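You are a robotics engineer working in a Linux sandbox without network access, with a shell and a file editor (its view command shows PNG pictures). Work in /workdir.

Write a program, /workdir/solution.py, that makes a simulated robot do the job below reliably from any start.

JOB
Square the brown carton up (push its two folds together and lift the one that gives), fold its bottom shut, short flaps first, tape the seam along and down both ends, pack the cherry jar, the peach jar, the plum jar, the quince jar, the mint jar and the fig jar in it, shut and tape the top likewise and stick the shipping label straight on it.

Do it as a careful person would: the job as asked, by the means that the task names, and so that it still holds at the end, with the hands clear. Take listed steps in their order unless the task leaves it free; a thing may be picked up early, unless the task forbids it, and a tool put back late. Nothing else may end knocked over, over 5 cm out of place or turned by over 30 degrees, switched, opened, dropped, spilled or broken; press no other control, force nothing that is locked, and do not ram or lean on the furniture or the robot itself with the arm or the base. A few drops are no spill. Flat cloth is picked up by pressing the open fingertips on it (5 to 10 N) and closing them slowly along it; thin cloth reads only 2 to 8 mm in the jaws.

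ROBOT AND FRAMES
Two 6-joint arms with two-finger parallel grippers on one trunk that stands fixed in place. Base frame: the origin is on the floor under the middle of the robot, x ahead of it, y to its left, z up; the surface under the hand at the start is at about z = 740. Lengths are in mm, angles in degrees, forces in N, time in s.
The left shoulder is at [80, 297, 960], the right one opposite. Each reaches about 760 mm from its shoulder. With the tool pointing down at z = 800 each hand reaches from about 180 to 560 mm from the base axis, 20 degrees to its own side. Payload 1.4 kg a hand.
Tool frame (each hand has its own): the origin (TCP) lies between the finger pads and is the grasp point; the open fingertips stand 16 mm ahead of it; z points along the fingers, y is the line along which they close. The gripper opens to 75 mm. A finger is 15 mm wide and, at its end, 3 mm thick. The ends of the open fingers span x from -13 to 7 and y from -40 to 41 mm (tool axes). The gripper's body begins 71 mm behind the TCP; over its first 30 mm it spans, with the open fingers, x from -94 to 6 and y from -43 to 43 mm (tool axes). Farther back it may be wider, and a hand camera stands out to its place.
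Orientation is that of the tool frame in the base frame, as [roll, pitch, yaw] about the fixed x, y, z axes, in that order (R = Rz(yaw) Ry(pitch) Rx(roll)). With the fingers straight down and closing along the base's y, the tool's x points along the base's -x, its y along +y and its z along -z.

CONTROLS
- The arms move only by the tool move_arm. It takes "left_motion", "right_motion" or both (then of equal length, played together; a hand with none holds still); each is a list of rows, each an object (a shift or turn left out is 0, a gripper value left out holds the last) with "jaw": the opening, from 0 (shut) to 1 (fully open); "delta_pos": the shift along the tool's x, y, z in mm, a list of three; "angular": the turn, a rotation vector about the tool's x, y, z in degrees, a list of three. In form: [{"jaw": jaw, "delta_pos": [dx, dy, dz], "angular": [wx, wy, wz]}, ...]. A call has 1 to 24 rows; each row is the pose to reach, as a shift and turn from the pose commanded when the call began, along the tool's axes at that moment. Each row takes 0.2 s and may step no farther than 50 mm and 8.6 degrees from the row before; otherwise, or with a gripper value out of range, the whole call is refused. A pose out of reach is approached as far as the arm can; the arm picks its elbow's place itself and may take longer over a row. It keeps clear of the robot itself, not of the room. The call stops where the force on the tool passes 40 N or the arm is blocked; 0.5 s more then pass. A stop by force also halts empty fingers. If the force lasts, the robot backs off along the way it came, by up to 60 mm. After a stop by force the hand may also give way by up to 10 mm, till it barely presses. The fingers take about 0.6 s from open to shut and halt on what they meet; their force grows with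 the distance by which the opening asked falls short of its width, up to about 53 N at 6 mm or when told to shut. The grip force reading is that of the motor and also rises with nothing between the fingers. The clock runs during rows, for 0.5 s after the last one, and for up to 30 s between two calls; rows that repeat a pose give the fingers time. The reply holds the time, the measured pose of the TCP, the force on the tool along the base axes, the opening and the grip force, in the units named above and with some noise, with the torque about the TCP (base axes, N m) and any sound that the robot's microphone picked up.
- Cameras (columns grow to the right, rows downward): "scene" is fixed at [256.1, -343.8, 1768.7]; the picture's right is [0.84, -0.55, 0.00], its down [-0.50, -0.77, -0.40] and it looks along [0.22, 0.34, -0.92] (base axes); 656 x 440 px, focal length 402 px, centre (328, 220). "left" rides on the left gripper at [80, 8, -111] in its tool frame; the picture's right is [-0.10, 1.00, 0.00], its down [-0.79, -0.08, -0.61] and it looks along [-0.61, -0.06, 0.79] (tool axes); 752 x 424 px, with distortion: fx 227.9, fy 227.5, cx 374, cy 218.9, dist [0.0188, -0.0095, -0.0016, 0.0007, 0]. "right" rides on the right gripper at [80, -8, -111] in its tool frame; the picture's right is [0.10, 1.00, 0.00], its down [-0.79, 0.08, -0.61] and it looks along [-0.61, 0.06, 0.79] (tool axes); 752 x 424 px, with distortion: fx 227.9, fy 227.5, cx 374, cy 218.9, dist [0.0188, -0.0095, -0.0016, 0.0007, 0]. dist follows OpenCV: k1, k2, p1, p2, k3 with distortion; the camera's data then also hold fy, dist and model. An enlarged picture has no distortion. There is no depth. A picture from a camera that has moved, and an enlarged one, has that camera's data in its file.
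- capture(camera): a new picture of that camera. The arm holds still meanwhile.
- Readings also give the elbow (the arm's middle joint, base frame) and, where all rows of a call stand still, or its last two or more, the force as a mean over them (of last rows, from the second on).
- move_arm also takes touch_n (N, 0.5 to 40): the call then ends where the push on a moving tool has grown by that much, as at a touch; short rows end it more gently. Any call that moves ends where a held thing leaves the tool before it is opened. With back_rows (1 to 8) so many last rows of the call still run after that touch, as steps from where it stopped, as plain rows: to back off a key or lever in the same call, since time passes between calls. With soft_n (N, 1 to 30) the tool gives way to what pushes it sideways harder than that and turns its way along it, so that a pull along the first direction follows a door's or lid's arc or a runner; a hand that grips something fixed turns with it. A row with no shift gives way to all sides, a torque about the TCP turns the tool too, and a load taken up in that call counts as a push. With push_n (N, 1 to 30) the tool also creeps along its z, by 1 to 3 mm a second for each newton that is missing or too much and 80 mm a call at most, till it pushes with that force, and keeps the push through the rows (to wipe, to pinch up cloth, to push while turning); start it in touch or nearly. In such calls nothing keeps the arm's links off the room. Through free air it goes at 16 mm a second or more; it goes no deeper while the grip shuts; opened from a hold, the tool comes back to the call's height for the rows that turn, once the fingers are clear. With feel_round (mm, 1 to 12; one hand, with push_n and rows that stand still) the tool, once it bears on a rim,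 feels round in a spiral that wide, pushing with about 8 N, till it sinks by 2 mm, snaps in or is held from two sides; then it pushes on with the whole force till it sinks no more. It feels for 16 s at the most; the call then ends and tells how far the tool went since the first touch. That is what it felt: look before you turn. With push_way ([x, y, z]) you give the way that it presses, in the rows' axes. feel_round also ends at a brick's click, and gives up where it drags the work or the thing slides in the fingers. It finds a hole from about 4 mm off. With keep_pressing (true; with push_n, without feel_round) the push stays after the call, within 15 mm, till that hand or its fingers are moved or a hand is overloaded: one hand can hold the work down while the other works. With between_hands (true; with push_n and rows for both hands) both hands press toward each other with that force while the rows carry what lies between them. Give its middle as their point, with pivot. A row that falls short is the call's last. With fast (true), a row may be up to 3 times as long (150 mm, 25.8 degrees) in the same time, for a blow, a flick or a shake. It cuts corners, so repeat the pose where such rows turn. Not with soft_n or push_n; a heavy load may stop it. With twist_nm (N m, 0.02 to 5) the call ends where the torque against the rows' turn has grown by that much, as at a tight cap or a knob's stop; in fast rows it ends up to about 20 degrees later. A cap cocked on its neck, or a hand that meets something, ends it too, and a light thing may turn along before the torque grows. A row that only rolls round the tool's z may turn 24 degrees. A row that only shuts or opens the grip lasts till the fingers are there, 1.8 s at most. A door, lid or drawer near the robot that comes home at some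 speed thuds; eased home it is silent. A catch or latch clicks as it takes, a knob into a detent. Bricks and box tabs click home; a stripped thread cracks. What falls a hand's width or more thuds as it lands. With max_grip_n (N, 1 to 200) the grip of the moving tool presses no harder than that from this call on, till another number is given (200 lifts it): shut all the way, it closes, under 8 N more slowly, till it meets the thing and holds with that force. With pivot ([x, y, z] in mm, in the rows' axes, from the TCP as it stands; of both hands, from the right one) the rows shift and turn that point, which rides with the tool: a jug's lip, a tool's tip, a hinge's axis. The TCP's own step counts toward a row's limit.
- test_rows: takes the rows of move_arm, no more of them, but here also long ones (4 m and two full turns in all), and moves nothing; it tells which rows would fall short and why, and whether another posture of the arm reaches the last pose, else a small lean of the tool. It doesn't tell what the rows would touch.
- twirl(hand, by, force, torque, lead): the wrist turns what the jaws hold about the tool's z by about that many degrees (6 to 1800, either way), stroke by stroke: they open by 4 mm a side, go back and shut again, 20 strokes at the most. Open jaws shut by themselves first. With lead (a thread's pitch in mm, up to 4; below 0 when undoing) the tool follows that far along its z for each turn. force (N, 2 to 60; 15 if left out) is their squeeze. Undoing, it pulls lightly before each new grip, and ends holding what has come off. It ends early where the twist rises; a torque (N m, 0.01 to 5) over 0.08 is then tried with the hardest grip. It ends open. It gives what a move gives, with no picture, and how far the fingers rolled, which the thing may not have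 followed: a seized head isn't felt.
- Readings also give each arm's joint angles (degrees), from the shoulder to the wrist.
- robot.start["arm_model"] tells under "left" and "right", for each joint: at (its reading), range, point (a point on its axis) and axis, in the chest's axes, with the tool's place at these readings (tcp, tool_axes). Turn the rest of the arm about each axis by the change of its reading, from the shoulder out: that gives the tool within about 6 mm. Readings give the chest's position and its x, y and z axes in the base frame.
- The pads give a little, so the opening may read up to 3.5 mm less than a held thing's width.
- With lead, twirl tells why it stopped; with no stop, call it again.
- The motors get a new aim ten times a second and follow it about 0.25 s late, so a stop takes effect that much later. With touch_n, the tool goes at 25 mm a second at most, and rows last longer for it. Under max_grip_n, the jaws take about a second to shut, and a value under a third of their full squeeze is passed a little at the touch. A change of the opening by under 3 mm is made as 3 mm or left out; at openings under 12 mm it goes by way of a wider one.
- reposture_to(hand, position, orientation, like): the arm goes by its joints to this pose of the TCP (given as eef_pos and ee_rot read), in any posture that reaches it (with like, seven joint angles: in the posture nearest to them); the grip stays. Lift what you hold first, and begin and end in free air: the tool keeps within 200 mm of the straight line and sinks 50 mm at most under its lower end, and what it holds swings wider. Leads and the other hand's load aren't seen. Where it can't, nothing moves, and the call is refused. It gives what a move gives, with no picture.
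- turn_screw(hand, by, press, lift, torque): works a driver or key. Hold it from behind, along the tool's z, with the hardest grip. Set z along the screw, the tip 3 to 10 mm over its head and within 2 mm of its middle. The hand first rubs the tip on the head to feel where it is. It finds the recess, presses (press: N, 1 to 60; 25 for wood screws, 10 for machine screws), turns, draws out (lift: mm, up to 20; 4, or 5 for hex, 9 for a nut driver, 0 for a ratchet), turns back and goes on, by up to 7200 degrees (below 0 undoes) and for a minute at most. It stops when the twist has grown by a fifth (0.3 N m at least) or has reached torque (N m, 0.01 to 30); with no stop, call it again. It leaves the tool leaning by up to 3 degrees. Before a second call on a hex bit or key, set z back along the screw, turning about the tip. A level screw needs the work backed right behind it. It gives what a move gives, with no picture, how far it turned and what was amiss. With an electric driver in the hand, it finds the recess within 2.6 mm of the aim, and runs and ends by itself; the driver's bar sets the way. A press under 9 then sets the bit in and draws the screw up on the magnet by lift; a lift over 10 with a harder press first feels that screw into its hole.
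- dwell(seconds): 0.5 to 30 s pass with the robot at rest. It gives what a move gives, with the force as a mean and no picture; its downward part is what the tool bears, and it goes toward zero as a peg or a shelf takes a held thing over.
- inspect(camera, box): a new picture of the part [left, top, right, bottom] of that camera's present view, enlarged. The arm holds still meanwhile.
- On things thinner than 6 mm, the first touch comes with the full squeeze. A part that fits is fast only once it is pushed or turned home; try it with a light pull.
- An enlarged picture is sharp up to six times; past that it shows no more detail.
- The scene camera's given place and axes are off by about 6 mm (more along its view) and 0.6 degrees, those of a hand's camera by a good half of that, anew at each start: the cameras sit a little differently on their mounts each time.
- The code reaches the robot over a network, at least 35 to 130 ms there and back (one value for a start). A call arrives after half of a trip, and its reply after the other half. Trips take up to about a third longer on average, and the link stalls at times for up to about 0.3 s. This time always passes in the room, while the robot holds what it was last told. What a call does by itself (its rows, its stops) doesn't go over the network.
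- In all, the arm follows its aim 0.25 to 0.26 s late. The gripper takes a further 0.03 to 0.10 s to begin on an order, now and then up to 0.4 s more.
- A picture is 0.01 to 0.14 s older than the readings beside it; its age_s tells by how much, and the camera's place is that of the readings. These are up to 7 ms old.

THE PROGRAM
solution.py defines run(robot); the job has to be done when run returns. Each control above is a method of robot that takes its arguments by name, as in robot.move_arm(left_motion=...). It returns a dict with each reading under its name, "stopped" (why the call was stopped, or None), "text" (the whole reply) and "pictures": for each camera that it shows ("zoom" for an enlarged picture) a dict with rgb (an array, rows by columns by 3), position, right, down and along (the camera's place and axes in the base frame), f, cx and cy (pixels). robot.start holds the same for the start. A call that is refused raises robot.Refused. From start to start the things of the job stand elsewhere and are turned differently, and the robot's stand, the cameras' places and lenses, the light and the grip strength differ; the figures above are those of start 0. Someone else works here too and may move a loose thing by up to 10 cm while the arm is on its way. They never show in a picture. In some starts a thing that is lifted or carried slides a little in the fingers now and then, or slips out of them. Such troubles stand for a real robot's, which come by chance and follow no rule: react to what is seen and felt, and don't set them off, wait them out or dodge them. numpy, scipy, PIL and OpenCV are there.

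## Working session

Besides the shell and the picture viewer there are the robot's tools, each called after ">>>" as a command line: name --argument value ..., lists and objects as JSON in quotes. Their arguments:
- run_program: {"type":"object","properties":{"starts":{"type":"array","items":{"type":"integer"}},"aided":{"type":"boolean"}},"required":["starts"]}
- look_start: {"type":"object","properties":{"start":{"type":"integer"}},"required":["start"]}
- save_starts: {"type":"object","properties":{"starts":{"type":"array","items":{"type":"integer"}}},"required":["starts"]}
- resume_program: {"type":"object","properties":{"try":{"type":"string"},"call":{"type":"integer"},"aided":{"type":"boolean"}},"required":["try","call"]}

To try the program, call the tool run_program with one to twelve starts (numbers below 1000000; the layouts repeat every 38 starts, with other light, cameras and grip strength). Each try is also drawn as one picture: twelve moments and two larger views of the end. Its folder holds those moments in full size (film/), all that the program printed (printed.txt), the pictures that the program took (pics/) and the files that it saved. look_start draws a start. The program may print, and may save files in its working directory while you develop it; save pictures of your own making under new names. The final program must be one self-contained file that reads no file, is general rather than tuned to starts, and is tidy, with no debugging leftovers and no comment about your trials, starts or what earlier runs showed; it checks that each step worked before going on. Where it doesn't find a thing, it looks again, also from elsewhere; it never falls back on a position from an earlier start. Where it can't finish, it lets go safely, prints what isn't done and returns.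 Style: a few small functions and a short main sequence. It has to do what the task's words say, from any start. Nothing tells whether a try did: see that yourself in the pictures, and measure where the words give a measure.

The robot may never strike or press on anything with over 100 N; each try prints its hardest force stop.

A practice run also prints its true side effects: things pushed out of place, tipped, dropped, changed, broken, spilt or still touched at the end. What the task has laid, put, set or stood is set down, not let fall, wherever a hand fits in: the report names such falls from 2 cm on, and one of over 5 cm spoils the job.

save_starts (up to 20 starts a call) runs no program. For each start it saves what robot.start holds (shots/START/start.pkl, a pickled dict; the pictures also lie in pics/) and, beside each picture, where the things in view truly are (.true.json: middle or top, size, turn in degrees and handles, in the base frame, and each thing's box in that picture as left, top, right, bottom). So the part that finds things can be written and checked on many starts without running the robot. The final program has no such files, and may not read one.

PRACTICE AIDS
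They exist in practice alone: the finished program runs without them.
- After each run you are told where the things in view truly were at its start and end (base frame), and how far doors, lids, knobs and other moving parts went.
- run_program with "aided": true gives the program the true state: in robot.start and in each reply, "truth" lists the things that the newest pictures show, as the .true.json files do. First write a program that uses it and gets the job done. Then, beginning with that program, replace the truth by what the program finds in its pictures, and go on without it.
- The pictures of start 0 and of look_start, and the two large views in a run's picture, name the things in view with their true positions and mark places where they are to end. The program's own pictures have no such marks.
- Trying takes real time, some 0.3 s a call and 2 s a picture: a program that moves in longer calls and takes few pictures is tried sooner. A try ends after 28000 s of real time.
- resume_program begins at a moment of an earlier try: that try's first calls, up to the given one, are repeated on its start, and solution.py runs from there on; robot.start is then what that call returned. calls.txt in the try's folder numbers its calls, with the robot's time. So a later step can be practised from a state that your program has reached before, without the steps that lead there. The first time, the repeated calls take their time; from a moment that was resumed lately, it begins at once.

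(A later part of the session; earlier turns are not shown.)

```bash
cd /workdir/src; cat geo.py sight.py things.py
```

```text
"""Erects, packs, tapes and labels a carton. Millimetres, degrees and newtons; poses are 4 x 4 matrices in the base frame."""
import re
from contextlib import suppress

import cv2
import numpy as np
from numpy.linalg import inv, norm
from scipy.linalg import block_diag
from scipy.ndimage import gaussian_filter1d
from scipy.optimize import linear_sum_assignment
from scipy.spatial.transform import Rotation

TABLE = 740.0
LEFT, RIGHT = SIDES = ('left', 'right')
BOTH = 'both'
SIGN = {LEFT: 1, RIGHT: -1}
SHOULDER = {side: np.array([60, 300 * k, 960]) for side, k in SIGN.items()}
X, Y, Z = np.eye(3)
DOWN = np.diag([-1.0, 1.0, -1.0])


class Trouble(Exception):
    """A step did not go as meant."""


# ---------------------------------------------------------------- geometry

def vec(*v):
    return np.array(v, float)


def unit(v):
    return np.asarray(v, float) / norm(v, axis=-1, keepdims=True)


def sincos(deg):
    return np.sin(np.radians(deg)), np.cos(np.radians(deg))


def bearing(v):
    return np.degrees(np.arctan2(v[1], v[0]))


def wrapped(deg, period=360):
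    return (deg + period / 2) % period - period / 2


def turn(w):
    return cv2.Rodrigues(np.radians(np.asarray(w, float)))[0]


def rot(axis, deg):
    return turn(unit(axis) * deg)


def rotvec(R):
    return np.degrees(Rotation.from_matrix(R).as_rotvec())


def frame(z, x):
    """Axes with the third along z and the first as near to x as can be."""
    z = unit(z)
    x = unit(x - np.dot(x, z) * z)
    return np.column_stack([x, np.cross(z, x), z])


def pose(p, R=np.eye(3)):
    T = np.eye(4)
    T[:3, :3], T[:3, 3] = R, p
    return T


def placed(x, y, yaw, z=TABLE):
    return pose((x, y, z), rot(Z, yaw))


def held(p, R, spot=(0, 0, 16)):
    """The pose with axes R that brings this spot of the tool (by default its tip) to p."""
    return pose(p - R @ vec(*spot), R)


def touching(p, R):
    """The pose with axes R in which the shut fingertips just touch a level face at p."""
    return raised(held(p, R), 3 * abs(R[2, 1]) + max(-7 * R[2, 0], 11 * R[2, 0]))


def at(T, p):
    return np.asarray(p, float) @ np.swapaxes(T[..., :3, :3], -1, -2) + (T[:3, 3] if T.ndim == 2 else T[..., None, :3, 3])


def raised(T, height):
    return pose(T[:3, 3] + height * Z, T[:3, :3])


def nudged(T, twist):
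    return pose(T[:3, 3] + twist[:3], turn(twist[3:]) @ T[:3, :3])


def gap(A, B):
    """The shift and turn that take pose A to pose B."""
    return np.r_[B[:3, 3] - A[:3, 3], rotvec(B[:3, :3] @ A[:3, :3].T)]


def between(A, B, share):
    return nudged(A, share * gap(A, B))


def grid(*axes):
    return np.stack(np.meshgrid(*axes, indexing='ij'), -1).reshape(-1, len(axes)).astype(float)


# ---------------------------------------------------------------- the arms' build

LIMITS = np.array([[-148, 148], [-88, 118], [2, 175], [-88, 88], [2, 178], [-118, 118]], float)
WRIST, LENS = vec(-44, 0, -166.3), vec(80, 0, -111)
STIFFNESS = vec(5.3, 4.6, 4.6, 0.29, 0.27, 0.18)
FRICTION = vec(0.06, 0.25, 0.15, 0.9, 0.85, 1.0)
BACKLASH = vec(0.16, 0.08, 0.05, 0.45, 0.43, 0.53)
# An arm's hidden faults: joint zeros, sag under gravity, mounting, link lengths, camera mount.
FAULT_MEAN = vec(0, 0, -.4, 0, .2, 0, .04, .07, .6, .35, *[0] * 5, -.5, -.8, 0, 0, 0, 1, 0, 0, 0)
FAULT_SPREAD = vec(.8, .8, 1, 2.2, 1.4, 2.8, .05, .12, .35, .3, 5, 4, 3, .3, .3, 1.6, 1.6, 1.5, 3.4, 2.6, 3.6, .35, .3, .3)


def chain(side, q):
    """Joint places, joint axes and the tool's pose at the six joint angles q."""
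    s = SIGN[side]
    places = [vec(x, 300 * s, z) for x, z in ((60, 919), (80, 960), (80, 1224), (325, 1284), (325, 1210), (325, 1175))]
    T, P, A = np.eye(4), [], []
    for p, a, deg in zip(places, (-s * Z, Y, Y, Y, s * X, s * Z), q - vec(0, 0, 90, 90, 90, 0)):
        P.append(at(T, p))
        A.append(T[:3, :3] @ a)
        T = T @ held(p, turn(a * deg), p)
    return np.array(P), np.array(A), T @ pose((281, 300 * s, 1043.7), DOWN)


def joints(side, T):
    """The joint angles that put the tool at T (one pose or many); the elbow's passes its end where T is too far."""
    s, R, upper, fore = SIGN[side], T[..., :3, :3], 264, np.hypot(245, 60)
    w = T[..., :3, 3] + R @ WRIST - SHOULDER[side]
    swing = np.arctan2(w[..., 1], w[..., 0])
    c, n = np.cos(swing), np.sin(swing)
    z, x, w = [(c * v[..., 0] + n * v[..., 1], c * v[..., 1] - n * v[..., 0], v[..., 2]) for v in (R[..., 2], R[..., 0], w)]
    pitch, lean = np.arctan2(-z[0], -z[2]), np.arcsin(np.clip(z[1], -1, 1))
    c, n = np.cos(pitch), np.sin(pitch)
    out, up = w[0] + 74 * n - 20, w[2] + 74 * c
    stretch = (out ** 2 + up ** 2 - upper ** 2 - fore ** 2) / (2 * upper * fore)
    bend = np.arccos(np.clip(stretch, -1, 0.997))
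    shoulder = np.arctan2(out, up) - np.arctan2(fore * np.sin(bend), upper + fore * np.cos(bend))
    elbow = bend + np.arctan2(60, 245)
    roll = np.arctan2(-np.sin(lean) * (n * x[0] + c * x[2]) - np.cos(lean) * x[1], n * x[2] - c * x[0])
    wrist = wrapped(pitch - shoulder - elbow + np.pi, 2 * np.pi)
    return np.degrees(np.stack([-s * swing, shoulder, elbow - np.maximum(stretch - 0.997, 0), wrist, np.pi / 2 + s * lean, s * roll], -1))


def forearm(side, q):
    """Points along the middle of the forearm, from the elbow to the wrist."""
    q = q[..., None]
    (s, c), upper, fore = sincos(-SIGN[side] * q[..., 0, :]), sincos(q[..., 1, :]), sincos(q[..., 1, :] + q[..., 2, :] - 13.8)
    out, up = [264 * a + b * np.linspace(0, 252, 6) for a, b in zip(upper, fore)]
    return np.stack([60 + c * (20 + out), 300 * SIGN[side] + s * (20 + out), 960 + up], -1)


def margin(side, T):
    """About how many degrees the arm has to spare at T, before a joint's end, full stretch, or the trunk's plate and mast."""
    q = joints(side, T)
    ends = np.minimum(q - LIMITS[:, 0], LIMITS[:, 1] - q).min(-1)
    stretch = 516 * (1 - sincos((q[..., 2] - 13.8) / 2)[1]) + 3 * np.minimum(q[..., 2] - 18.2, 0)
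    parts = at(T, [WRIST, LENS + (5, 0, -16)])
    x, y, z = np.moveaxis(np.concatenate([parts, forearm(side, q)[..., -1:, :]], -2), -1, 0)
    trunk = np.minimum(np.max([x - (187, 187, 182), np.abs(y) - 470, z - (975, 960, 970)], 0), np.hypot(x + 30, y) - 90).min(-1)
    return np.minimum(np.minimum(ends, (stretch - 3) / 2.2), trunk / 3)


def faults(side, q):
    """How each fault shifts and turns the tool (6 x 24); the first six are the joints' own turns."""
    P, A, T = chain(side, q)

    def spin(axis, centre):
        return np.r_[np.radians(np.cross(axis, T[:3, 3] - centre)), axis]

    def slide(axis):
        return np.r_[axis, 0, 0, 0]

    masses = [(1.45, (P[1] + P[2]) / 2), (1.0, (P[2] + P[3]) / 2), (0.45, 0.3 * P[3] + 0.7 * P[4]), (0.4, P[5]), (0.7, at(T, (-35, 0, -90)))]
    turns = [spin(a, c) for a, c in zip(A, P)]
    sags = [turns[j] * sum(A[j] @ np.cross(c - P[j], -0.00981 * m * Z) for m, c in masses[j - 1:]) for j in (1, 2, 3, 4)]
    mounting = [slide(a) for a in (X, Y, Z)] + [spin(a, P[0]) for a in (X, Y)]
    lengths = [slide(unit(P[j + 1] - P[j])) for j in (1, 2, 3)]
    camera = [slide(a) for a in T[:3, :3].T] + [spin(a, at(T, LENS)) for a in T[:3, :3].T]
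    return np.array(turns + sags + mounting + lengths + camera).T


def gaze(target, azimuth, dip, spin=0, distance=380):
    """The tool's pose from which its camera sees the target clear of the fingers, looking along azimuth and down by dip."""
    R = rot(Z, azimuth) @ rot(Y, dip - 90) @ DOWN @ rot(Z, spin)
    return held(target - distance * R[:, 2], R @ rot(Y, 15), LENS)


# ---------------------------------------------------------------- seeing

JITTER = vec(1, 1, 1, 0.25, 0.25, 0.25)
# Finger and body of a hand as corners in tool axes; a finger's y counts from its pad.
FINGER = np.array([(x, y, z) for x, t, z in ((7, 3, 16), (-11, 3, 16), (9, 9, -12), (-45, 9, -20), (9, 24, -55), (-90, 24, -55)) for y in (0, t)], float)
PALM = np.vstack([grid((-94, 7), (-44, 44), (-62, -90)), grid((-75, -13), (-32, 32), (-190,))])
CAMERA = grid((62, 108), (-24, 24), (-105, -150))


def hand_parts(width):
    return [(FINGER + (0, width / 2, 0)) * (1, k, 1) for k in (1, -1)] + [PALM, CAMERA]


class View:
    """A hand camera's picture, undistorted and evenly bright, and where it was taken from."""

    def __init__(self, arm, other, picture):
        self.arm, self.faults, self.shake = arm, faults(arm.side, arm.angles), np.zeros(6)
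        self.tool = nudged(arm.reading, self.faults[:, :6] @ arm.slack())
        axes = frame(picture['along'], picture['right'])
        self.mount = inv(arm.reading) @ pose(picture['position'], axes)
        self.lens = np.array([[picture['f'], 0, picture['cx']], [0, picture.get('fy', picture['f']), picture['cy']], [0, 0, 1]])
        maps = cv2.initUndistortRectifyMap(self.lens, picture.get('dist'), None, self.lens, picture['rgb'].shape[1::-1], cv2.CV_32F)
        rgb = cv2.GaussianBlur(cv2.remap(picture['rgb'].astype('f4'), *maps, cv2.INTER_CUBIC, borderMode=cv2.BORDER_REPLICATE), (0, 0), 0.6)
        self.clear = self.unhidden(rgb.shape[:2], other)
        self.rgb = rgb * np.float32(105 / rgb.mean())

    def unhidden(self, shape, other):
        """Which pixels neither the hand's own parts, a jar in it nor the other hand cover."""
        own = [at(self.camera() @ inv(self.mount), part) for part in hand_parts(self.arm.width)[:3] + [self.arm.load] * isinstance(self.arm.thing, Jar)]
        hidden = np.zeros(shape, np.uint8)
        for part in own + [at(other.true(), part) for part in hand_parts(other.width)]:
            pixels, depth = self.project(part)
            if (depth > 20).sum() > 2:
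                cv2.fillConvexPoly(hidden, cv2.convexHull(pixels[depth > 20].astype(np.int32)), 1)
        hidden[[0, -1]] = hidden[:, [0, -1]] = 1
        return cv2.dilate(hidden, np.ones((9, 9))) == 0

    def camera(self, twist=0):
        return nudged(self.tool, self.faults @ self.arm.fault + self.shake + twist) @ self.mount

    def project(self, points, twist=0):
        local = at(inv(self.camera(twist)), points) @ self.lens.T
        return local[..., :2] / np.maximum(local[..., 2:], 1), local[..., 2]

    def sample(self, image, points):
        """The image's values at these points of the room, and whether each is in view."""
        pixels, depth = self.project(points)
        u, v = np.moveaxis(np.clip(pixels + 0.5, 0, np.array(self.clear.shape[::-1]) - 1).astype(int), -1, 0)
        return image[v, u], self.clear[v, u] & (depth > 20)


def tint(view, colour):
    """A map of the view from -1 (surely not this colour) to 1 (surely so)."""
    r, g, b = view.rgb.transpose(2, 0, 1)
    total = r + g + b + 20
    warm, red = (r - b) / total, (r - g) / total
    scores = {'card': lambda: np.minimum((warm - 0.03) / 0.04, (0.2 - red) / 0.04), 'red': lambda: ((r - 2 * g + b) / total - 0.12) / 0.08,
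              'white': lambda: (view.rgb.min(2) - 125) / 45, 'teal': lambda: np.minimum((-warm - 0.04) / 0.03, (-red - 0.045) / 0.025)}
    return np.clip(scores[colour](), -1, 1)


def normals(faces):
    return unit(np.cross(faces[:, 1] - faces[:, 0], faces[:, 2] - faces[:, 1]))


def covering(faces, eye, points):
    """Where on the sight line from the eye (0) to each point (1) the nearest face lies; inf if there is none."""
    rays, corners, n = (points - eye).T, faces - eye, normals(faces)
    sides = np.cross(corners, np.roll(corners, -1, 1)) @ rays
    share = (n * corners[:, 0]).sum(1)[:, None] / np.minimum(n @ rays, -1e-9)
    return np.where((sides <= 0).all(1), share, np.inf).min(0)


class Outline:
    """Points on the edges of a thing that a view should show, each with the direction across its edge."""

    def __init__(self, view, thing, state, spacing):
        faces, self.thing, self.eye = thing.faces(state), thing, view.camera()[:3, 3]
        n, ends = normals(faces), np.roll(faces, -1, 1)
        lengths = norm(ends - faces, axis=2)
        lit = ((self.eye - faces[:, 0]) * n).sum(1) > 0
        lit &= (lengths[:, :2].min(1) > 4) | (n[:, 2] > 0.5)
        counts = (np.round(lengths / spacing + 0.2) * lit[:, None]).astype(int).ravel()
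        self.face, self.corner = np.divmod(np.repeat(np.arange(len(counts)), counts), faces.shape[1])
        self.share = np.concatenate([(np.arange(c) + 0.5) / max(c, 1) for c in counts])[:, None]
        self.faces, self.points = faces[lit], self.at(faces)
        self.across = unit(np.cross((ends - faces)[self.face, self.corner], n[self.face]))
        self.shown = self.cover(-0.3) > 0.985
        self.rim = np.isinf(self.cover(0.8))
        self.along = unit((ends - faces)[self.face, self.corner])

    def at(self, faces):
        return (1 - self.share) * faces[self.face, self.corner] + self.share * np.roll(faces, -1, 1)[self.face, self.corner]

    def cover(self, offset):
        return covering(self.faces, self.eye, self.points + offset * self.across) if len(self.points) else np.zeros(0)

    def probes(self, offset):
        """Pairs of points just inside and just outside the thing's rim."""
        good = self.rim & np.isfinite(self.cover(-offset)) & np.isinf(self.cover(offset))
        return (self.points + np.multiply.outer((-offset, offset), self.across))[:, good]


def contrast(views, thing, moves, offsets):
    """For each of these moves of the thing: how many probes of its rim the views bear out, and how many they show."""
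    borne, shown = np.zeros((2, len(moves)))
    for view in views:
        outline, image = Outline(view, thing, thing.state, max(10, 2.5 * offsets[0])), tint(view, thing.colour)
        probes = np.hstack([outline.probes(offset) for offset in offsets])
        for part in np.array_split(np.arange(len(moves)), len(moves) // 2000 + 1):
            (inner, seen), (outer, also) = [view.sample(image, at(moves[part], p)) for p in probes]
            borne[part] += (seen * also * (inner - outer) / 2).sum(1)
            shown[part] += (seen * also).sum(1)
    return borne, shown


def moves_about(centre, shifts, turns):
    moves = np.tile(np.eye(4), (len(turns), 1, 1))
    moves[:, :3, :3] = Rotation.from_rotvec(turns, degrees=True).as_matrix()
    moves[:, :3, 3] = centre - moves[:, :3, :3] @ centre + shifts
    return moves


def spread(bounds, steps):
    return grid(*[step * np.arange(-(bound // step), bound // step + 1) for bound, step in zip(bounds, steps)])


def search(views, thing, radius, swing, step):
    """The shift (x, y, yaw) within these bounds that lays the thing's rim best on the views."""
    size = np.ptp(thing.faces(thing.state).reshape(-1, 3), axis=0).max()
    steps = vec(step, step, np.degrees(2 * step / size))
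    shifts = spread((radius, radius, swing), steps)
    borne, shown = contrast(views, thing, moves_about(vec(*thing.state[:2], 0), shifts * (1, 1, 0), shifts * Z), (step, 2.5 * step))
    return shifts[(borne - 0.15 * shown - 0.05 * norm(shifts / steps, axis=1)).argmax()]


def aim_error(view, thing):
    """The twist of the hand, about its camera, that lays the thing's rim best on the view."""
    camera = view.camera()
    turns = spread((11, 11, 8), (1.2, 1.2, 2)) @ camera[:3, :3].T
    moves = moves_about(camera[:3, 3], 0, turns)
    borne, shown = contrast([view], thing, moves, (10, 25))
    return gap(view.tool, inv(moves[(borne - 0.15 * shown - 0.1 * norm(turns, axis=1)).argmax()]) @ view.tool)


def edges(view, outline, reach):
    """Finds the picture's edge within reach pixels of each point: which are in view, which were found, where, and their normals."""
    start, depth = view.project(outline.points)
    normal = unit(view.project(outline.points + 0.1 * outline.along)[0] - start + 1e-9) @ [[0, 1], [-1, 0]]
    steps = np.arange(-reach - 3, reach + 3.01, 0.25)
    u, v = np.moveaxis(start[:, None] + steps[:, None] * normal[:, None], -1, 0).astype('f4')
    profile, shade, clear = [cv2.remap(image, u, v, cv2.INTER_LINEAR) for image in (view.rgb, tint(view, outline.thing.colour), view.clear.astype('f4'))]
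    if reach > 4:
        slope = -60 * gaussian_filter1d(shade, reach, axis=1, order=1) * reach * outline.rim[:, None]
    else:
        slope = 4 * norm(gaussian_filter1d(profile, 2, axis=1, order=1), axis=2) * (np.roll(shade, 10, 1) > -0.5)
    peaks = (slope >= np.roll(slope, 1, 1)) & (slope > np.roll(slope, -1, 1)) & (np.abs(steps) <= reach)
    best = (slope * peaks * np.exp(-(steps / reach) ** 2)).argmax(1)
    seen = outline.shown & (depth > 30) & (clear[:, len(steps) // 2] > 0.9)
    return seen, seen & ((slope * peaks * clear)[np.arange(len(best)), best] > 9), start + steps[best, None] * normal, normal


def refine(view, thing, doubt, shake=0, reaches=(6, 4, 3, 2, 2)):
    """Fits the thing's state, and the arms' faults as far as doubt (the covariance of both) allows, to the view's edges.

    Returns the change of state and faults, its covariance, and the share of the rim that lies on an edge.
    """
    n, first = len(thing.state), 24 * SIDES.index(view.arm.side)
    prior, twisting = block_diag(doubt, np.diag(JITTER ** 2)), np.zeros((6, n + 54))
    twisting[:, n + first:n + first + 24], twisting[:, -6:] = view.faults, np.eye(6)
    x, after, support = np.r_[np.zeros(n + 48), shake + np.zeros(6)], prior, 0.0
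    for reach in reaches:
        view.shake, state = twisting @ x, thing.state + x[:n]
        outline = Outline(view, thing, state, 7)
        if not outline.shown.any():
            break
        seen, found, target, normal = edges(view, outline, reach)

        def miss(points, twist=0):
            return ((target - view.project(points, twist)[0]) * normal).sum(1)[found]

        error = miss(outline.points)
        J = np.array([error - miss(outline.points, d) for d in 0.01 * np.eye(6)]).T @ twisting / 0.01
        for k in np.flatnonzero(doubt.diagonal()[:n]):
            J[:, k] = (error - miss(outline.at(thing.faces(state + 0.01 * np.eye(n)[k])))) / 0.01
        dx = np.zeros_like(x)
        for scale in (reach, reach / 2, reach / 4):
            weight = np.where(outline.rim[found], 1.0, 0.3) / (1 + ((error - J @ dx) / scale) ** 2) / max(1, scale)
            after = np.linalg.solve(np.eye(len(x)) + prior @ (J.T * weight) @ J, prior)
            dx = after @ (J.T * weight) @ (error + J @ x) - x
        x = x + dx
        support = (outline.rim[found] & (np.abs(error - J @ dx) < 1.2)).sum() / max((seen & outline.rim).sum(), thing.fewest)
    view.shake = np.zeros(6)
    return x[:-6], after[:-6, :-6], support


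# ---------------------------------------------------------------- the things

CARD, FLAP, LID = 3.5, 75.3, 61.0
BOX_SIDES = np.array([(0, 1, 3, 2), (4, 6, 7, 5), (0, 4, 5, 1), (2, 3, 7, 6), (0, 2, 6, 4), (1, 5, 7, 3)])
UNIT_BOX = grid((0, 1), (0, 1), (0, 1))


def disc(x, y, z, radius, count=12):
    s, c = np.multiply(sincos(np.arange(count) * 360 / count), radius / np.cos(np.pi / count))
    return np.column_stack([x + c, y + s, z + 0 * s])


def corners(low, high):
    return vec(*low) + UNIT_BOX * (vec(*high) - low)


def skin(low, high):
    """Points on the edges of a cuboid."""
    spots = grid(*[np.linspace(0, 1, 5)] * 3)
    return vec(*low) + spots[(spots % 1 == 0).sum(1) > 1] * (vec(*high) - low)


def solid(low, high, radius=0, T=np.eye(4)):
    """A cuboid, or one widened sideways by a radius: its pose, half size and that radius."""
    return T @ pose((vec(*low) + high) / 2), (vec(*high) - low) / 2, radius


def distance(points, T, half, radius):
    d = np.abs(at(inv(T), points)) - half
    side = norm(np.maximum(d[..., :2], 0), axis=-1) + np.minimum(d[..., :2].max(-1), 0) - radius
    return np.hypot(np.maximum(side, 0), np.maximum(d[..., 2], 0)) + np.minimum(np.maximum(side, d[..., 2]), 0)


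class Thing:
    """Something rigid on the table, known by its faces of one colour. Its state is x, y and yaw."""
    name = colour = shape = parts = None
    swing, fewest = 40, 25

    def __init__(self, state=(0, 0, 0)):
        self.state = vec(*state)

    def faces(self, state):
        return at(self.pose(state), np.array([np.pad(face, ((0, len(self.shape[0]) - len(face)), (0, 0)), 'edge') for face in self.shape], float))

    def pose(self, state=None):
        return placed(*self.state if state is None else state)

    def solids(self):
        return [(self.pose() @ T, half, radius) for T, half, radius in self.parts]

    def outline(self):
        """Points on its skin, in its own axes."""
        rings = [at(T, corners(-half, half)[:, None] + disc(0, 0, 0, radius)) for T, half, radius in self.parts]
        return np.unique(np.concatenate(rings).reshape(-1, 3).round(), axis=0)

    def spread(self):
        return vec(7, 7, self.swing / 10)


class Jar(Thing):
    name, colour, moves = 'jar', 'white', 0
    weight, centre, width, opening = 1.5, (0, 0, 30), 49, 68
    shape, parts = [disc(0, 0, LID, 19.7)], [solid((0, 0, 0), (0, 0, LID), 25)]


class Hub(Thing):
    colour, swing, shape = 'red', 0, [disc(0, 0, 54, 37.4)]


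class Gun(Thing):
    """The tape gun on its side: origin under the hub of the roll, x from the handle toward the roller."""
    name, colour, shape = 'tape gun', 'red', [*Hub.shape, *corners((-188, -37.3, 14.5), (-59.5, -16.7, 43))[BOX_SIDES]]
    weight, centre, width, opening = 4.5, (-2.5, -12, 29), 21.5, 55
    parts = [solid((0, 0, 0), (0, 0, 58), 52), solid((-188, -38, 10), (-50, -16, 43)), solid((40, -75, 0), (120, -20, 56))]


class HeldGun(Gun):
    """The gun in the jaws. Its state is how far it has slid along its own axes, and turned about the jaws."""
    shape = [disc(0, 0, 54, 38, 36)]

    def __init__(self, tool, grip):
        super().__init__((0, 0, 0, 0))
        self.tool, self.grip = tool, grip

    def pose(self, state=None):
        *slide, pitch = self.state if state is None else state
        return self.tool @ inv(self.grip) @ held(self.grip[:3, 3] + slide, rot(Y, pitch), self.grip[:3, 3])


class Label(Thing):
    """The label on its feeder: x runs from its free end along it."""
    name, colour, shape = 'label', 'white', corners((-57, -38, 74), (57, 38, 75))[BOX_SIDES[5:]]
    parts = [solid((-34, -60, 0), (86, 60, 75)), solid((-57, -38, 70), (-30, 38, 76))]


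class Board(Thing):
    """The leaning sheet of instructions behind the work."""
    name, colour, shape = 'instruction sheet', 'white', [np.array([(0, 210, 0), (0, -210, 0), (135, -210, 265), (135, 210, 265)])]
    parts = [solid((0, -210, 0), (120, 210, 297), 0, pose((0, 0, 0), rot(Y, 27)))]


class Carton:
    """The carton. Its own axes: x along the seam, z along the tube. Walls and flaps count -y, +x, +y, -x.

    Its state is x, y, yaw, the walls' corner angle, and how far the four flaps at +z and the four at -z are bent in.
    """
    name, colour, swing, fewest = 'carton', 'card', 40, 40
    LYING = np.column_stack([Y, Z, X])

    def __init__(self, state=(0, 0, 0, 178, *[0] * 8)):
        self.state, self.axes, self.else_forms = vec(*state), self.LYING, []

    def slabs(self, state):
        """The corners of the twelve panels in the carton's own axes."""
        s, c = sincos(state[3])
        slant, slabs = 75 * vec(c, s, 0), []
        folds = [-110 * X - slant, 110 * X - slant, 110 * X + slant, -110 * X + slant]
        for k, (a, b) in enumerate(zip(folds, folds[1:] + folds[:1])):
            along = unit(b - a)
            hinge, inset, out = (42, 2.8 * along, np.cross(along, Z)) if k % 2 else (46, 2 * along, np.cross(along, Z))
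            slabs.append((a - hinge * Z, b - a, 2 * hinge * Z, CARD * out))
            for end, bend, first, last in ((1, state[4 + k], a + inset, b - inset), (-1, state[8 + k], b - inset, a + inset)):
                s, c = sincos(bend)
                thickness = CARD * (c * out + end * s * Z)
                slabs.append((first + end * hinge * Z + (CARD * out - thickness) / 2, last - first, FLAP * (end * c * Z - s * out), thickness))
        slabs = np.array(slabs)
        return slabs[:, :1] + UNIT_BOX @ slabs[:, 1:]

    def pose(self, state=None):
        """Where the carton's own axes lie as it rests on the table."""
        state = self.state if state is None else state
        return placed(*state[:3], TABLE - (self.slabs(state) @ self.axes[2]).min()) @ pose((0, 0, 0), self.axes)

    def faces(self, state):
        slabs = self.slabs(state)[slice(3, 9) if self.state[3] > 172 else slice(12)]
        return at(self.pose(state), slabs[:, BOX_SIDES].reshape(-1, 4, 3))

    def bounds(self):
        points = self.slabs(self.state).reshape(-1, 3)
        return points.min(0), points.max(0)

    def solids(self):
        return [solid(*self.bounds(), 0, self.pose())]

    def spread(self):
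        """How well its state is known before a fit; flaps that it rests on or that lie flat are taken as they are."""
        return vec(6, 6, 3, *[0] * 9) if self.state[3] > 172 else vec(6, 6, 3, 3, *[5] * 4, *[0] * 4)
```

```bash
cd /workdir/src; cat arms.py plan.py main.py; cat x9.py o.py; tail -15 ../runs/097_start7/log.txt
```

```text
# ---------------------------------------------------------------- moving the arms

class Arm:
    """One arm: what it was last told, what it bears, and how its true pose differs from its readings."""

    def __init__(self, side, reply):
        self.side, self.fault, self.jaw, self.fingers = side, FAULT_MEAN, 75.0, pose((0, 1.8 * SIGN[side], -1))
        self.unload()
        self.read(reply)
        self.told = self.reading
        self.relax()

    def unload(self):
        self.thing, self.grip, self.load = None, None, np.zeros((0, 3))
        self.spot, self.weight, self.centre = vec(0, 0, 12), 0.0, np.zeros(3)

    def read(self, reply):
        s = self.side
        self.reading = pose(reply[s + '_eef_pos'], Rotation.from_euler('xyz', reply[s + '_ee_rot'], degrees=True).as_matrix())
        self.angles, self.width = np.delete(reply[s + '_joint angles'], 2), reply[s + '_grip_width']

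    def relax(self):
        self.goal, self.q, self.drift, self.push = self.true(), self.angles, np.zeros(6), np.zeros(3)

    def learn(self, fault):
        self.goal = nudged(self.goal, faults(self.side, self.angles)[:, :18] @ (fault - self.fault)[:18])
        self.fault = fault

    def lag(self):
        return joints(self.side, self.told) - self.angles

    def slack(self):
        return -BACKLASH * np.clip(self.lag() / FRICTION, -1, 1)

    def true(self):
        F = faults(self.side, self.angles)
        return nudged(self.reading, F[:, :18] @ self.fault[:18] + F[:, :6] @ self.slack()) @ self.fingers

    def behind(self):
        """How far the working spot of the tool falls short of its goal."""
        return at(self.goal, self.spot) - at(self.true(), self.spot)

    def give(self, q, spot):
        """Degrees that each joint gives way for a newton at this spot of the tool."""
        P, A, T = chain(self.side, q)
        return np.cross(A, at(T, spot) - P) / 1000 / STIFFNESS[:, None]

    def sag(self, q):
        return self.weight * self.give(q, self.centre)[:, 2]

    def force(self):
        """The force with which the working spot pushes, from how far the joints give way."""
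        doubt = FRICTION + 0.25
        return np.linalg.lstsq(self.give(self.angles, self.spot) / doubt[:, None], (self.lag() - self.sag(self.angles)) / doubt, rcond=None)[0]

    def order(self, T, push):
        """The pose to command so that the tool, coming along its path and pushing, truly gets to T."""
        q = self.q
        for _ in range(2):
            q = joints(self.side, nudged(T @ inv(self.fingers), -faults(self.side, q)[:, :18] @ self.fault[:18]))
        self.drift, self.q = np.clip(self.drift + (q - self.q) / 0.3, -1, 1), q
        q = q + 0.9 * self.drift * (FRICTION + BACKLASH) + self.give(q, self.spot) @ push + self.sag(q)
        return chain(self.side, np.clip(q, np.maximum(LIMITS[:, 0] + 0.5, (-180, -180, 18.2, -180, 0, -180)), LIMITS[:, 1] - 0.5))[2]


class Rig:
    """Both arms, driven by true poses."""

    def __init__(self, robot):
        self.robot, self.heard = robot, ''
        self.arm = {s: Arm(s, robot.start) for s in SIDES}

    def call(self, name, **args):
        reply = getattr(self.robot, name)(**args)
        self.heard += reply['text'].partition('heard:')[2].partition('\n')[0]
        if 'left_eef_pos' in reply:
            for arm in self.arm.values():
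                arm.read(reply)
        return reply

    def goal(self, side):
        return self.arm[side].goal

    def settle(self, side):
        """Makes the commanded pose known again: it is where the hand is."""
        T = self.arm[side].told = self.arm[side].reading
        with suppress(self.robot.Refused):
            self.call('reposture_to', hand=side, position=T[:3, 3].tolist(), orientation=Rotation.from_matrix(T[:3, :3]).as_euler('xyz', degrees=True).tolist())

    def rows(self, paths, pushes, step):
        """Cuts the hands' paths into rows; each holds the hands' goals and the poses to command for them."""
        legs = max(map(len, paths.values()))
        paths = {s: [self.goal(s)] + path + path[-1:] * (legs - len(path)) for s, path in paths.items()}

        def pieces(starts, ends, shift, swing):
            gaps = np.array([gap(starts[s], ends[s]) for s in paths])
            count = int(max(norm(gaps[:, :3], axis=1).max() / shift, norm(gaps[:, 3:], axis=1).max() / swing) - 1e-6) + 1
            return [(k / count, {s: between(starts[s], ends[s], k / count) for s in paths}) for k in range(1, count + 1)]

        last, rows = {s: self.arm[s].told for s in paths}, []
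        ramps = {s: np.array([self.arm[s].push @ path[0][:3, :3], pushes[s] @ path[-1][:3, :3]]) for s, path in paths.items()}
        for leg in range(legs):
            for share, goals in pieces({s: p[leg] for s, p in paths.items()}, {s: p[leg + 1] for s, p in paths.items()}, step, np.clip(step / 5, 4, 7.5)):
                share = (leg + share) / legs
                orders = {s: self.arm[s].order(goals[s], goals[s][:3, :3] @ ((1 - share, share) @ ramps[s])) for s in paths}
                rows += [(goals, part) for _, part in pieces(last, orders, 49, 8.4)]
                last = orders
        return rows

    def move(self, paths, step=30.0, jaw=None, push=None, hold=0, **options):
        """Plays the hands' paths together, step mm a row, ending with these jaw openings and pushes."""
        paths = {s: [path] if isinstance(path, np.ndarray) else list(path) for s, path in paths.items()}
        pushes = {s: np.asarray((push or {}).get(s, self.arm[s].push), float) for s in paths}
        for s, width in (jaw or {}).items():
            self.arm[s].jaw = float(np.clip(width, 0, 75))
        rows = self.rows(paths, pushes, step)
        rows += rows[-1:] * hold
        for first in range(0, len(rows), 24):
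            part = rows[first:first + 24]
            motion = {s + '_motion': [{'jaw': self.arm[s].jaw / 75, 'delta_pos': D[:3, 3].tolist(), 'angular': rotvec(D[:3, :3]).tolist()}
                                      for D in (inv(self.arm[s].told) @ orders[s] for _, orders in part)] for s in paths}
            reply = self.call('move_arm', **motion, **options)
            for s in paths:
                self.arm[s].goal, self.arm[s].told, self.arm[s].push = part[-1][0][s], part[-1][1][s], pushes[s]
            self.check(reply, list(paths))

    def check(self, reply, moved):
        """A stop by force or by a slip is a trouble, and so is a pose that a hand has stayed well short of."""
        blocked = 'blocked' in (reply['stopped'] or '')
        short = [s for s in moved if blocked or f'{s} hand out of reach' in reply['text']]
        misses = [float(mm) + 1.5 * float(deg) for mm, deg in re.findall(r'short by ([\d.]+) mm and ([\d.]+)', reply['text'])]
        misses += [norm(self.arm[s].behind()) for s in short if blocked]
        trouble = not blocked and reply['stopped'] or max(misses, default=0) > 15 and 'a pose was not reached'
        for s in SIDES if trouble else moved if short else ():
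            self.settle(s)
        if trouble:
            for arm in self.arm.values():
                arm.relax()
            raise Trouble(trouble)

    def go(self, side, *path, jaw=None, push=None, **options):
        self.move({side: path or [self.goal(side)]}, jaw=None if jaw is None else {side: jaw}, push=None if push is None else {side: push}, **options)

    def press(self, paths, pushes, step=6):
        """Brings the tools into touch, and only then builds up their pushes."""
        self.move(paths, step)
        self.move({s: [self.goal(s)] * 3 for s in pushes}, push=pushes)

    def touch_down(self, side, T, heights):
        """Lowers the tool through these heights over T until something bears it. Returns how far above T that is."""
        for height in heights:
            self.go(side, raised(T, height), step=3)
            if self.arm[side].behind()[2] < -3.5 or self.arm[side].force()[2] < -9:
                break
        return height - self.arm[side].behind()[2]

    def lift(self, height, *sides):
        """Takes the tools' pushes off, and only then lifts them."""
        self.move({s: [self.goal(s)] * 2 for s in sides}, push=dict.fromkeys(sides, 0 * Z))
        self.move({s: raised(self.goal(s), height) for s in sides}, step=15)

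    def grip(self, side, width, **options):
        self.go(side, jaw=width, hold=3, **options)
        return self.arm[side].width


def sweep(side, A, B, count=None):
    """A way from A to B on which the joints turn evenly."""
    a, b = joints(side, A), joints(side, B)
    count = count or int(max(np.abs(b - a).max() / 6, norm(gap(A, B)[:3]) / 35, norm(gap(A, B)[3:]) / 6.5)) + 1
    return [chain(side, a + (b - a) * k / count)[2] for k in range(1, count)] + [B]


# ---------------------------------------------------------------- keeping clear

def hand_points(width):
    """Points on the skin of a hand with its jaws this wide open, in tool axes: 24 on the fingers, then the rest."""
    finger = np.vstack([np.linspace(FINGER[k], FINGER[k + 4], 3) for k in (1, 3, 5, 7)]) + (0, width / 2, 0)
    return np.vstack([finger, finger * (1, -1, 1), grid((-94, -60, -27, 7), (-44, 0, 44), (-68, -90)), grid((-75, -13), (-32, 32), (-125, -160, -195)), CAMERA])


def limb(side, T, width, load=np.zeros((0, 3))):
    """Hand, load and forearm as balls: their centres and radii."""
    hand = at(T, np.vstack([hand_points(width), load]))
    return np.concatenate([hand, forearm(side, joints(side, T))], -2), np.r_[np.zeros(hand.shape[-2]), [42] * 6]


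def apart(one, other):
    """The gap between two limbs."""
    return (norm(one[0][..., None, :] - other[0][..., None, :, :], axis=-1) - one[1][:, None] - other[1]).min((-1, -2))


def merit(ease, enough):
    """Ease counts for nothing past enough, and much where it is scant."""
    return np.minimum(ease, enough) + 8 * np.minimum(ease - 4, 0)


def frames(spots, z=TABLE):
    """The poses of these rows of x, y and yaw."""
    return moves_about(np.zeros(3), spots * (1, 1, 0) + z * Z, spots * Z)


def mirrored(side, target, azimuth, dip, spin, distance):
    """A gaze that is given for the left hand, for either hand."""
    k = SIGN[side]
    return gaze(vec(*target) * (1, k, 1), k * azimuth, dip, k * spin, distance)


REST = {side: mirrored(side, (440, 20, 790), -55, 40, 15, 520) for side in SIDES}
OTHER = {LEFT: RIGHT, RIGHT: LEFT}


class Cell(Rig):
    """The robot in its room."""

    def __init__(self, robot):
        super().__init__(robot)
        self.room = Room()

    def view(self, side):
        return View(self.arm[side], self.arm[OTHER[side]], self.call('capture', camera=side)['pictures'][side])

    def load(self, side, thing, grip):
        """Notes that the hand holds the thing, with the tool at grip in the thing's frame. What is held far from its weight may droop."""
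        arm = self.arm[side]
        arm.thing, arm.grip, arm.load = thing, grip, at(inv(grip), thing.outline())
        arm.weight, arm.centre = thing.weight, at(inv(grip), thing.centre)
        if arm.centre[0] < -60:
            arm.load = np.vstack([arm.load, arm.load @ rot(Y, 22).T])
        self.room.lifted.append(thing)

    def release(self, side, place, opening):
        """Lets go of what the hand holds, which now stands at this x, y and yaw."""
        arm = self.arm[side]
        arm.thing.state = vec(*place)
        self.room.lifted.remove(arm.thing)
        arm.unload()
        self.grip(side, opening)

    def ease(self, side, poses, but=(), width=0):
        """About how many degrees or double millimetres the arm has to spare at each pose, before its limits, the table or a thing."""
        centres, radii = limb(side, poses, width)
        return np.minimum(margin(side, poses), np.minimum(self.room.clearance(centres, but, radii), centres[..., 24:, 2].min(-1) - TABLE + 6) / 2)

    def easiest(self, side, options, but=(), width=0, costs=0, enough=15):
        """The index and ease of the best of these options, each of which is some poses that are all needed."""
        eases = self.ease(side, np.array(options), but, width).min(1)
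        best = (merit(eases, enough) - costs).argmax()
        return best, eases[best]

    def freedom(self, side, poses, width):
        """How far the arm and its load keep from the table, the things and the other arm at each pose."""
        other = self.arm[OTHER[side]]
        centres, radii = own = limb(side, poses, width, self.arm[side].load)
        gaps = self.room.clearance(centres, (), radii), centres[..., 2].min(-1) - TABLE, apart(own, limb(other.side, other.goal, other.jaw, other.load)) - 25
        return np.min(gaps, 0)

    def travel(self, side, T, jaw=None):
        """Takes the hand to T through free air."""
        A, width = self.goal(side), max(self.arm[side].jaw, jaw or 0)
        if norm(gap(A, T)) < 0.1 and jaw in (None, self.arm[side].jaw):
            return
        if margin(side, T) < -6:
            raise Trouble(f'the {side} hand cannot reach its work')
        exits, entries = [[[]] + [[B] for B in (raised(E, 40), raised(E, 90), raised(E, 160), E @ pose((0, 0, -70)), sweep(side, E, REST[side], 2)[0])
                                  if margin(side, B) > 3] for E in (A, T)]

        def rated(stops):
            path = np.array([P for a, b in zip([A] + stops, stops + [T]) for P in sweep(side, a, b)])
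            room = np.minimum(self.freedom(side, path, width), 6 * margin(side, path) + 10)
            return (np.maximum(28 - room, 0) ** 2).sum() / 20 + len(path), room, path

        ways = [rated([])]
        if ways[0][1].min() < 28:
            ways += [rated(first + middle + last) for first in exits for last in entries for middle in ([], [REST[side]])]
        _, room, path = min(ways, key=lambda way: way[0])
        if room.min() < min(0, room[0], room[-1]) - 3:
            raise Trouble(f'the {side} hand has no free way')
        self.go(side, *path, jaw=jaw, push=(0, 0, 0), step=45)
        if norm(self.arm[side].force()) > 14:
            self.settle(side)
            self.go(side, T)

    def rest(self, *sides):
        for side in sides or SIDES:
            self.travel(side, REST[side], jaw=None if self.arm[side].thing else 0)

    def look(self, side, target, distance=330):
        """A view of the target from the nearest good place."""
        azimuth = bearing(target - SHOULDER[side])
        ways = grid((-30, 0, 30), (70, 60, 50, 40), (-40, 0, 40), (0, 80))
        options = [[gaze(target, azimuth + aside, dip, spin, distance + more)] for aside, dip, spin, more in ways]
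        self.travel(side, options[self.easiest(side, options, costs=np.abs(ways - (0, 70, 0, 0)) @ (0.02, 0.2, 0.02, 0.05))[0]][0])
        return self.view(side)

    def best_place(self, spots, z, needs, body, but, feet, costs=0, width=0, enough=18):
        """Of these places for a thing, the one at which the hands' needs (side, pose in the thing's frame) and its body fit best, and how well."""
        places, pairs, needs = frames(spots, z), [T for side, T in needs if side == BOTH], [need for need in needs if need[0] != BOTH]
        scores = np.min([margin(side, places @ T) for side, T in needs] + [self.room.vacant(at(places, feet)).min(1) / 2], 0)
        costs = costs + 0 * scores
        rank = merit(scores, enough) - costs
        best = (-np.inf, None, None)
        for part in np.array_split(np.argsort(-rank), len(rank) // 200 + 1):
            if rank[part[0]] <= best[0]:
                break
            F = places[part]
            eases = np.min([scores[part], self.room.clearance(at(F, body), but) / 2, *[self.ease(side, F @ T, but, width) for side, T in needs],
                            *[(apart(limb(LEFT, F @ A, 0), limb(RIGHT, F @ B, 0)) - 35) / 2 for A, B in pairs]], 0)
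            merits = merit(eases, enough) - costs[part]
            best = max(best, (merits.max(), spots[part[merits.argmax()]], eases[merits.argmax()]), key=lambda entry: entry[0])
        return best[1:]


# ---------------------------------------------------------------- the job

STEPS = [survey, clear_jars, park_gun, square_up, fold_bottom_shorts, fold_bottom_longs, tape_seam, turn_over,
         pack_jars, fold_top_shorts, fold_top_longs, tape_seam, stick_label, return_gun]


def back_off(cell, side):
    """Lets a hand's push go, and takes the hand out of the work; it draws back farther from card that it pinches."""
    arm = cell.arm[side]
    for _ in range(3):
        pinching = 1 < arm.width < 8
        ways = [raised(arm.true() @ pose((0, 0, -back)), up) for back, up in (((55, 0), (45, 25), (35, 60)) if pinching else ((10, 60), (40, 30), (50, 0), (0, 0)))]
        with suppress(Trouble):
            cell.go(side, arm.true(), push=0 * Z, jaw=None if arm.thing or arm.width < 1 else arm.width + 20, hold=2)
            cell.go(side, max(ways, key=lambda T: min(margin(side, T), 2)), step=15)
        if not pinching or cell.grip(side, 0) < 1:
            return


def let_go(cell):
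    """Gets both hands clear and empty."""
    lost = {side: arm.thing for side, arm in cell.arm.items() if arm.thing and abs(arm.width - arm.thing.width) > 8}
    for side in lost:
        T = cell.arm[side].true() @ inv(cell.arm[side].grip)
        cell.release(side, (*T[:2, 3], bearing(T[:3, 0])), 40)
    for side in SIDES:
        back_off(cell, side)
    for side in SIDES:
        if cell.arm[OTHER[side]].thing:
            cell.rest(side)
    for side, arm in cell.arm.items():
        if side in lost:
            locate(cell, side, lost[side])
        elif isinstance(arm.thing, Jar):
            follow_jars(cell, side)
            store_jar(cell, side)
        elif arm.thing:
            put(cell, side, arm.thing.state)
        arm.unload()


def attempt(cell, step, tries=10):
    """Does a step; after a trouble it clears up and tries again. Returns whether the step was done."""
    for k in range(tries):
        try:
            if k:
                let_go(cell)
            if k and cell.room.gun_home:
                see_carton(cell)
            step(cell)
            return True
        except (Trouble, cell.robot.Refused) as trouble:
            print(f'{step.__name__}: {trouble}')
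    return False


def run(robot):
    cell = Cell(robot)
    for k, step in enumerate(STEPS):
        if not attempt(cell, step):
            attempt(cell, let_go, 2)
            print('not done:', ', '.join(left.__name__ for left in STEPS[k:]))
            return

def keep_view(v, tag):
    with open('views.pkl', 'ab') as f: pickle.dump(dict(tag=tag, n=D.n, rgb=v.rgb.astype('f2'), clear=v.clear, cam=v.camera(), lens=v.lens, truth=truth(), jars=[j.state.copy() for j in D.cell.room.jars]), f)
def clear_jars(cell):
    rng = np.random.default_rng(int(cell.room.gun.state[0]))
    for jar in list(cell.room.jars):
        try:
            if jar_grip(cell, LEFT, jar, (0,))[1] < 2 or getattr(jar, 'laid', 0): continue
            jar.laid = 1
            take(cell, LEFT, jar, lambda: jar_grip(cell, LEFT, jar, (0,))[0])
            a = cell.arm[LEFT]; opts = []
            for yaw in rng.permutation(np.arange(0, 360, 15)):
                for tilt in (-68, 50):
                    opts.append(held((*jar.state[:2], TABLE + 43), rot(Z, yaw) @ rot(Y, tilt) @ DOWN, (0, 0, 22)))
            e = cell.ease(LEFT, np.array(opts), [jar], 68); k = np.flatnonzero(e > min(3, e.max() - 1))[0]; T = opts[k]
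            cell.travel(LEFT, raised(T, 70)); cell.go(LEFT, T, step=12); cell.release(LEFT, jar.state, 75); cell.go(LEFT, T @ pose((0, 0, -45)), raised(T @ pose((0, 0, -45)), 50))
        except Trouble as t: log('tr', t); let_go(cell)
    for jar in cell.room.jars:
        target = vec(*jar.state[:2], TABLE + 25); az = bearing(target - SHOULDER[LEFT])
        for aside, dip in ((rng.choice([-70, 70]), 48), (rng.choice([-30, 0, 30]), 72), (0, 45)):
            opts = [[gaze(target, az + aside * f, dip, spin, 260)] for f in (1, .7, .4) for spin in (-60, -30, 0, 30, 60)]
            k, e = cell.easiest(LEFT, opts, costs=np.arange(15) // 5 * 3, enough=8)
            if e > 0: cell.travel(LEFT, opts[k][0], jaw=0); keep_view(cell.view(LEFT), (aside, dip))
    cell.rest(); snap('all', vec(450, 380, 760), 250)
    log({k.split()[0]: (np.round(v['centre']).tolist(), v.get('yaw'), v.get('tilt')) for k, v in truth().items() if 'jar' in k})
"""offline: from o import *; cell = state('060_start0', 3)"""
import pickle, io, glob, json, time, types
_P='geo arms sight things room plan survey fetch shift square fold tape pack main'.split()
exec(compile(''.join(open(f'/workdir/src/{p}.py').read() for p in _P),'sol','exec'))
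np.set_printoptions(precision=1, suppress=True, linewidth=220)
class _U(pickle.Unpickler):
    def persistent_load(self, n): return globals()[n]
def state(run,k):
    st,scene,n=_U(open(f'/workdir/runs/{run}/mark{k}.pkl','rb')).load(); c=Cell.__new__(Cell); c.__dict__.update(st); return c
def views_of(run,k=1):
    c=state(run,k); out=[]
    first={s:json.load(open(f'/workdir/runs/{run}/pics/000_{s}.json')) for s in SIDES}; c0=state(run,0)
    for f in sorted(glob.glob(f'/workdir/runs/{run}/pics/*.json'))[3:]:
        side=f[f.rindex('_')+1:-5]
        if side not in SIDES: continue
        p=json.load(open(f)); p['rgb']=cv2.imread(f[:-4]+'png')[:,:,::-1]; p={a:np.array(b) if isinstance(b,list) else b for a,b in p.items()}
        cam=lambda p: pose(p['position'],frame(vec(*p['along']),vec(*p['right'])))
        a=c.arm[side]; a.reading=a.told=cam(p)@inv(inv(c0.arm[side].reading)@cam(first[side])); a.angles=joints(side,a.reading); a.width=0
        o=c.arm[OTHER[side]]; o.reading=o.told=REST[o.side]; o.angles=joints(o.side,o.reading)
        v=View(a,o,p); v.name=f[f.rindex('/')+1:-5]; out.append(v)
    return c,out
def mont(ims,cols,sc=1):
    ims=[cv2.resize(i,None,fx=sc,fy=sc,interpolation=cv2.INTER_AREA) for i in ims]
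    while len(ims)%cols: ims.append(ims[0]*0)
    cv2.imwrite('/workdir/pics/a.png',np.vstack([np.hstack(ims[i:i+cols]) for i in range(0,len(ims),cols)]))
def bgr(v): return np.clip(v.rgb[:,:,::-1]*np.where(v.clear,1,.6)[...,None],0,255).astype(np.uint8)
def ortho(v,c,z,r=45,k=1.2):
    n=int(2*r*k); g=grid(np.linspace(r,-r,n),np.linspace(r,-r,n))+c[:2]; u,d=v.project(np.column_stack([g,np.full(len(g),z)]))
    return cv2.remap(bgr(v),u.reshape(n,n,2).astype('f4'),None,cv2.INTER_LINEAR)
def mkview(c,run,name):
    side=name.split('_')[1]; base=f'/workdir/runs/{run}/pics/{name}'
    p=json.load(open(base+'.json')); p['rgb']=cv2.imread(base+'.png')[:,:,::-1]; p={a:np.array(b) if isinstance(b,list) else b for a,b in p.items()}
    cam=lambda p: pose(p['position'],frame(vec(*p['along']),vec(*p['right'])))
    root=run if glob.glob(f'/workdir/runs/{run}/mark0.pkl') else max(r[14:-10] for r in glob.glob('/workdir/runs/*_'+run.split('_')[1]+'/mark0.pkl') if r[14:17]<=run[:3])
    first=json.load(open(f'/workdir/runs/{root}/pics/000_{side}.json')); c0=state(root,0)
    a=c.arm[side]; a.reading=a.told=cam(p)@inv(inv(c0.arm[side].reading)@cam(first)); a.angles=joints(side,a.reading); a.width=0
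    o=c.arm[OTHER[side]]; o.reading=o.told=REST[o.side]; o.angles=joints(o.side,o.reading)
    return View(a,o,p)
def drawn(v,things,crop=None):
    im=bgr(v)
    for t in things:
        o=Outline(v,t,t.state,7); u,z=v.project(o.points)
        for j in np.flatnonzero(o.shown&(z>20)): cv2.circle(im,tuple(np.clip(u[j],-9,2000).round().astype(int).tolist()),0,(0,255,0) if o.rim[j] else (255,255,0),-1)
    if crop:
        u=np.clip(v.project(vec(*things[0].state[:2],850))[0].astype(int),crop,(752-crop,424-crop)); im=im[u[1]-crop:u[1]+crop,u[0]-crop:u[0]+crop]
    return im
 [135] tr2 est [434 -3 4 178 0 0 0 0] sup [] bbf:0 fbf:0 ftf:-0 lbf:0 ltf:0 lw:2
 [137] STOP ["left hand out of reach, approached as far as the arm can: row 1 (row 1: the arm would meet the robot's body; short by 13.0 mm and 1.0 degrees)"]
 [141] STOP ["left hand out of reach, approached as far as the arm can: row 1 (row 1: the arm would meet the robot's body; short by 35.0 mm and 4.0 degrees)"]
TROUBLE 3 a pose was not reached check:337 < travel:942 < rest:949 < see_carton:1070
 [143] | l [267 284 872] off [-0 -0 -0] P[-0 0 0] w0.0 | r [257 -248 1112] off [-0 -0 -0] P[0 0 -1] w0.0
 [144] tr3 est [434 -3 4 178 0 0 0 0] sup [] bbf:0 fbf:0 ftf:-0 lbf:0 ltf:0 lw:2
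 [146] STOP ["left hand out of reach, approached as far as the arm can: row 1 (row 1: the arm would meet the robot's body; short by 14.0 mm and 1.0 degrees)"]
 [151] STOP ["left hand out of reach, approached as far as the arm can: row 1 (row 1: the arm would meet the robot's body; short by 6.0 mm and 6.0 degrees)"]
 [156] STOP ["left hand out of reach, approached as far as the arm can: row 1 (row 1: the arm would meet the robot's body; short by 13.0 mm and 7.0 degrees)"]
TROUBLE 4 a pose was not reached check:337 < travel:942 < clear_jars:2135
 [158] | l [268 284 875] off [-0 -0 -0] P[0 -0 -0] w0.0 | r [281 -230 1068] off [-0 -0 -0] P[-0 -0 0] w0.0
 [159] tr4 est [432 0 4 178 0 0 0 0] sup [0.95] fbf:0 ftf:-0 lbf:0 ltf:0 lw:2 rbf:-0
FAILED AssertionError() 
 [159] | l [268 284 875] off [-0 -0 -0] P[0 -0 -0] w0.0 | r [281 -230 1068] off [-0 -0 -0] P[-0 -0 0] w0.0
 [160] fail est [432 0 4 178 0 0 0 0] sup [0.95] fbf:0 ftf:-0 lbf:0 ltf:0 lw:2 rbf:-0
```

View /workdir/runs/097_start7/all.jpg

```text
The path /workdir/runs/097_start7/all.jpg does not exist. Please provide a valid path.
```

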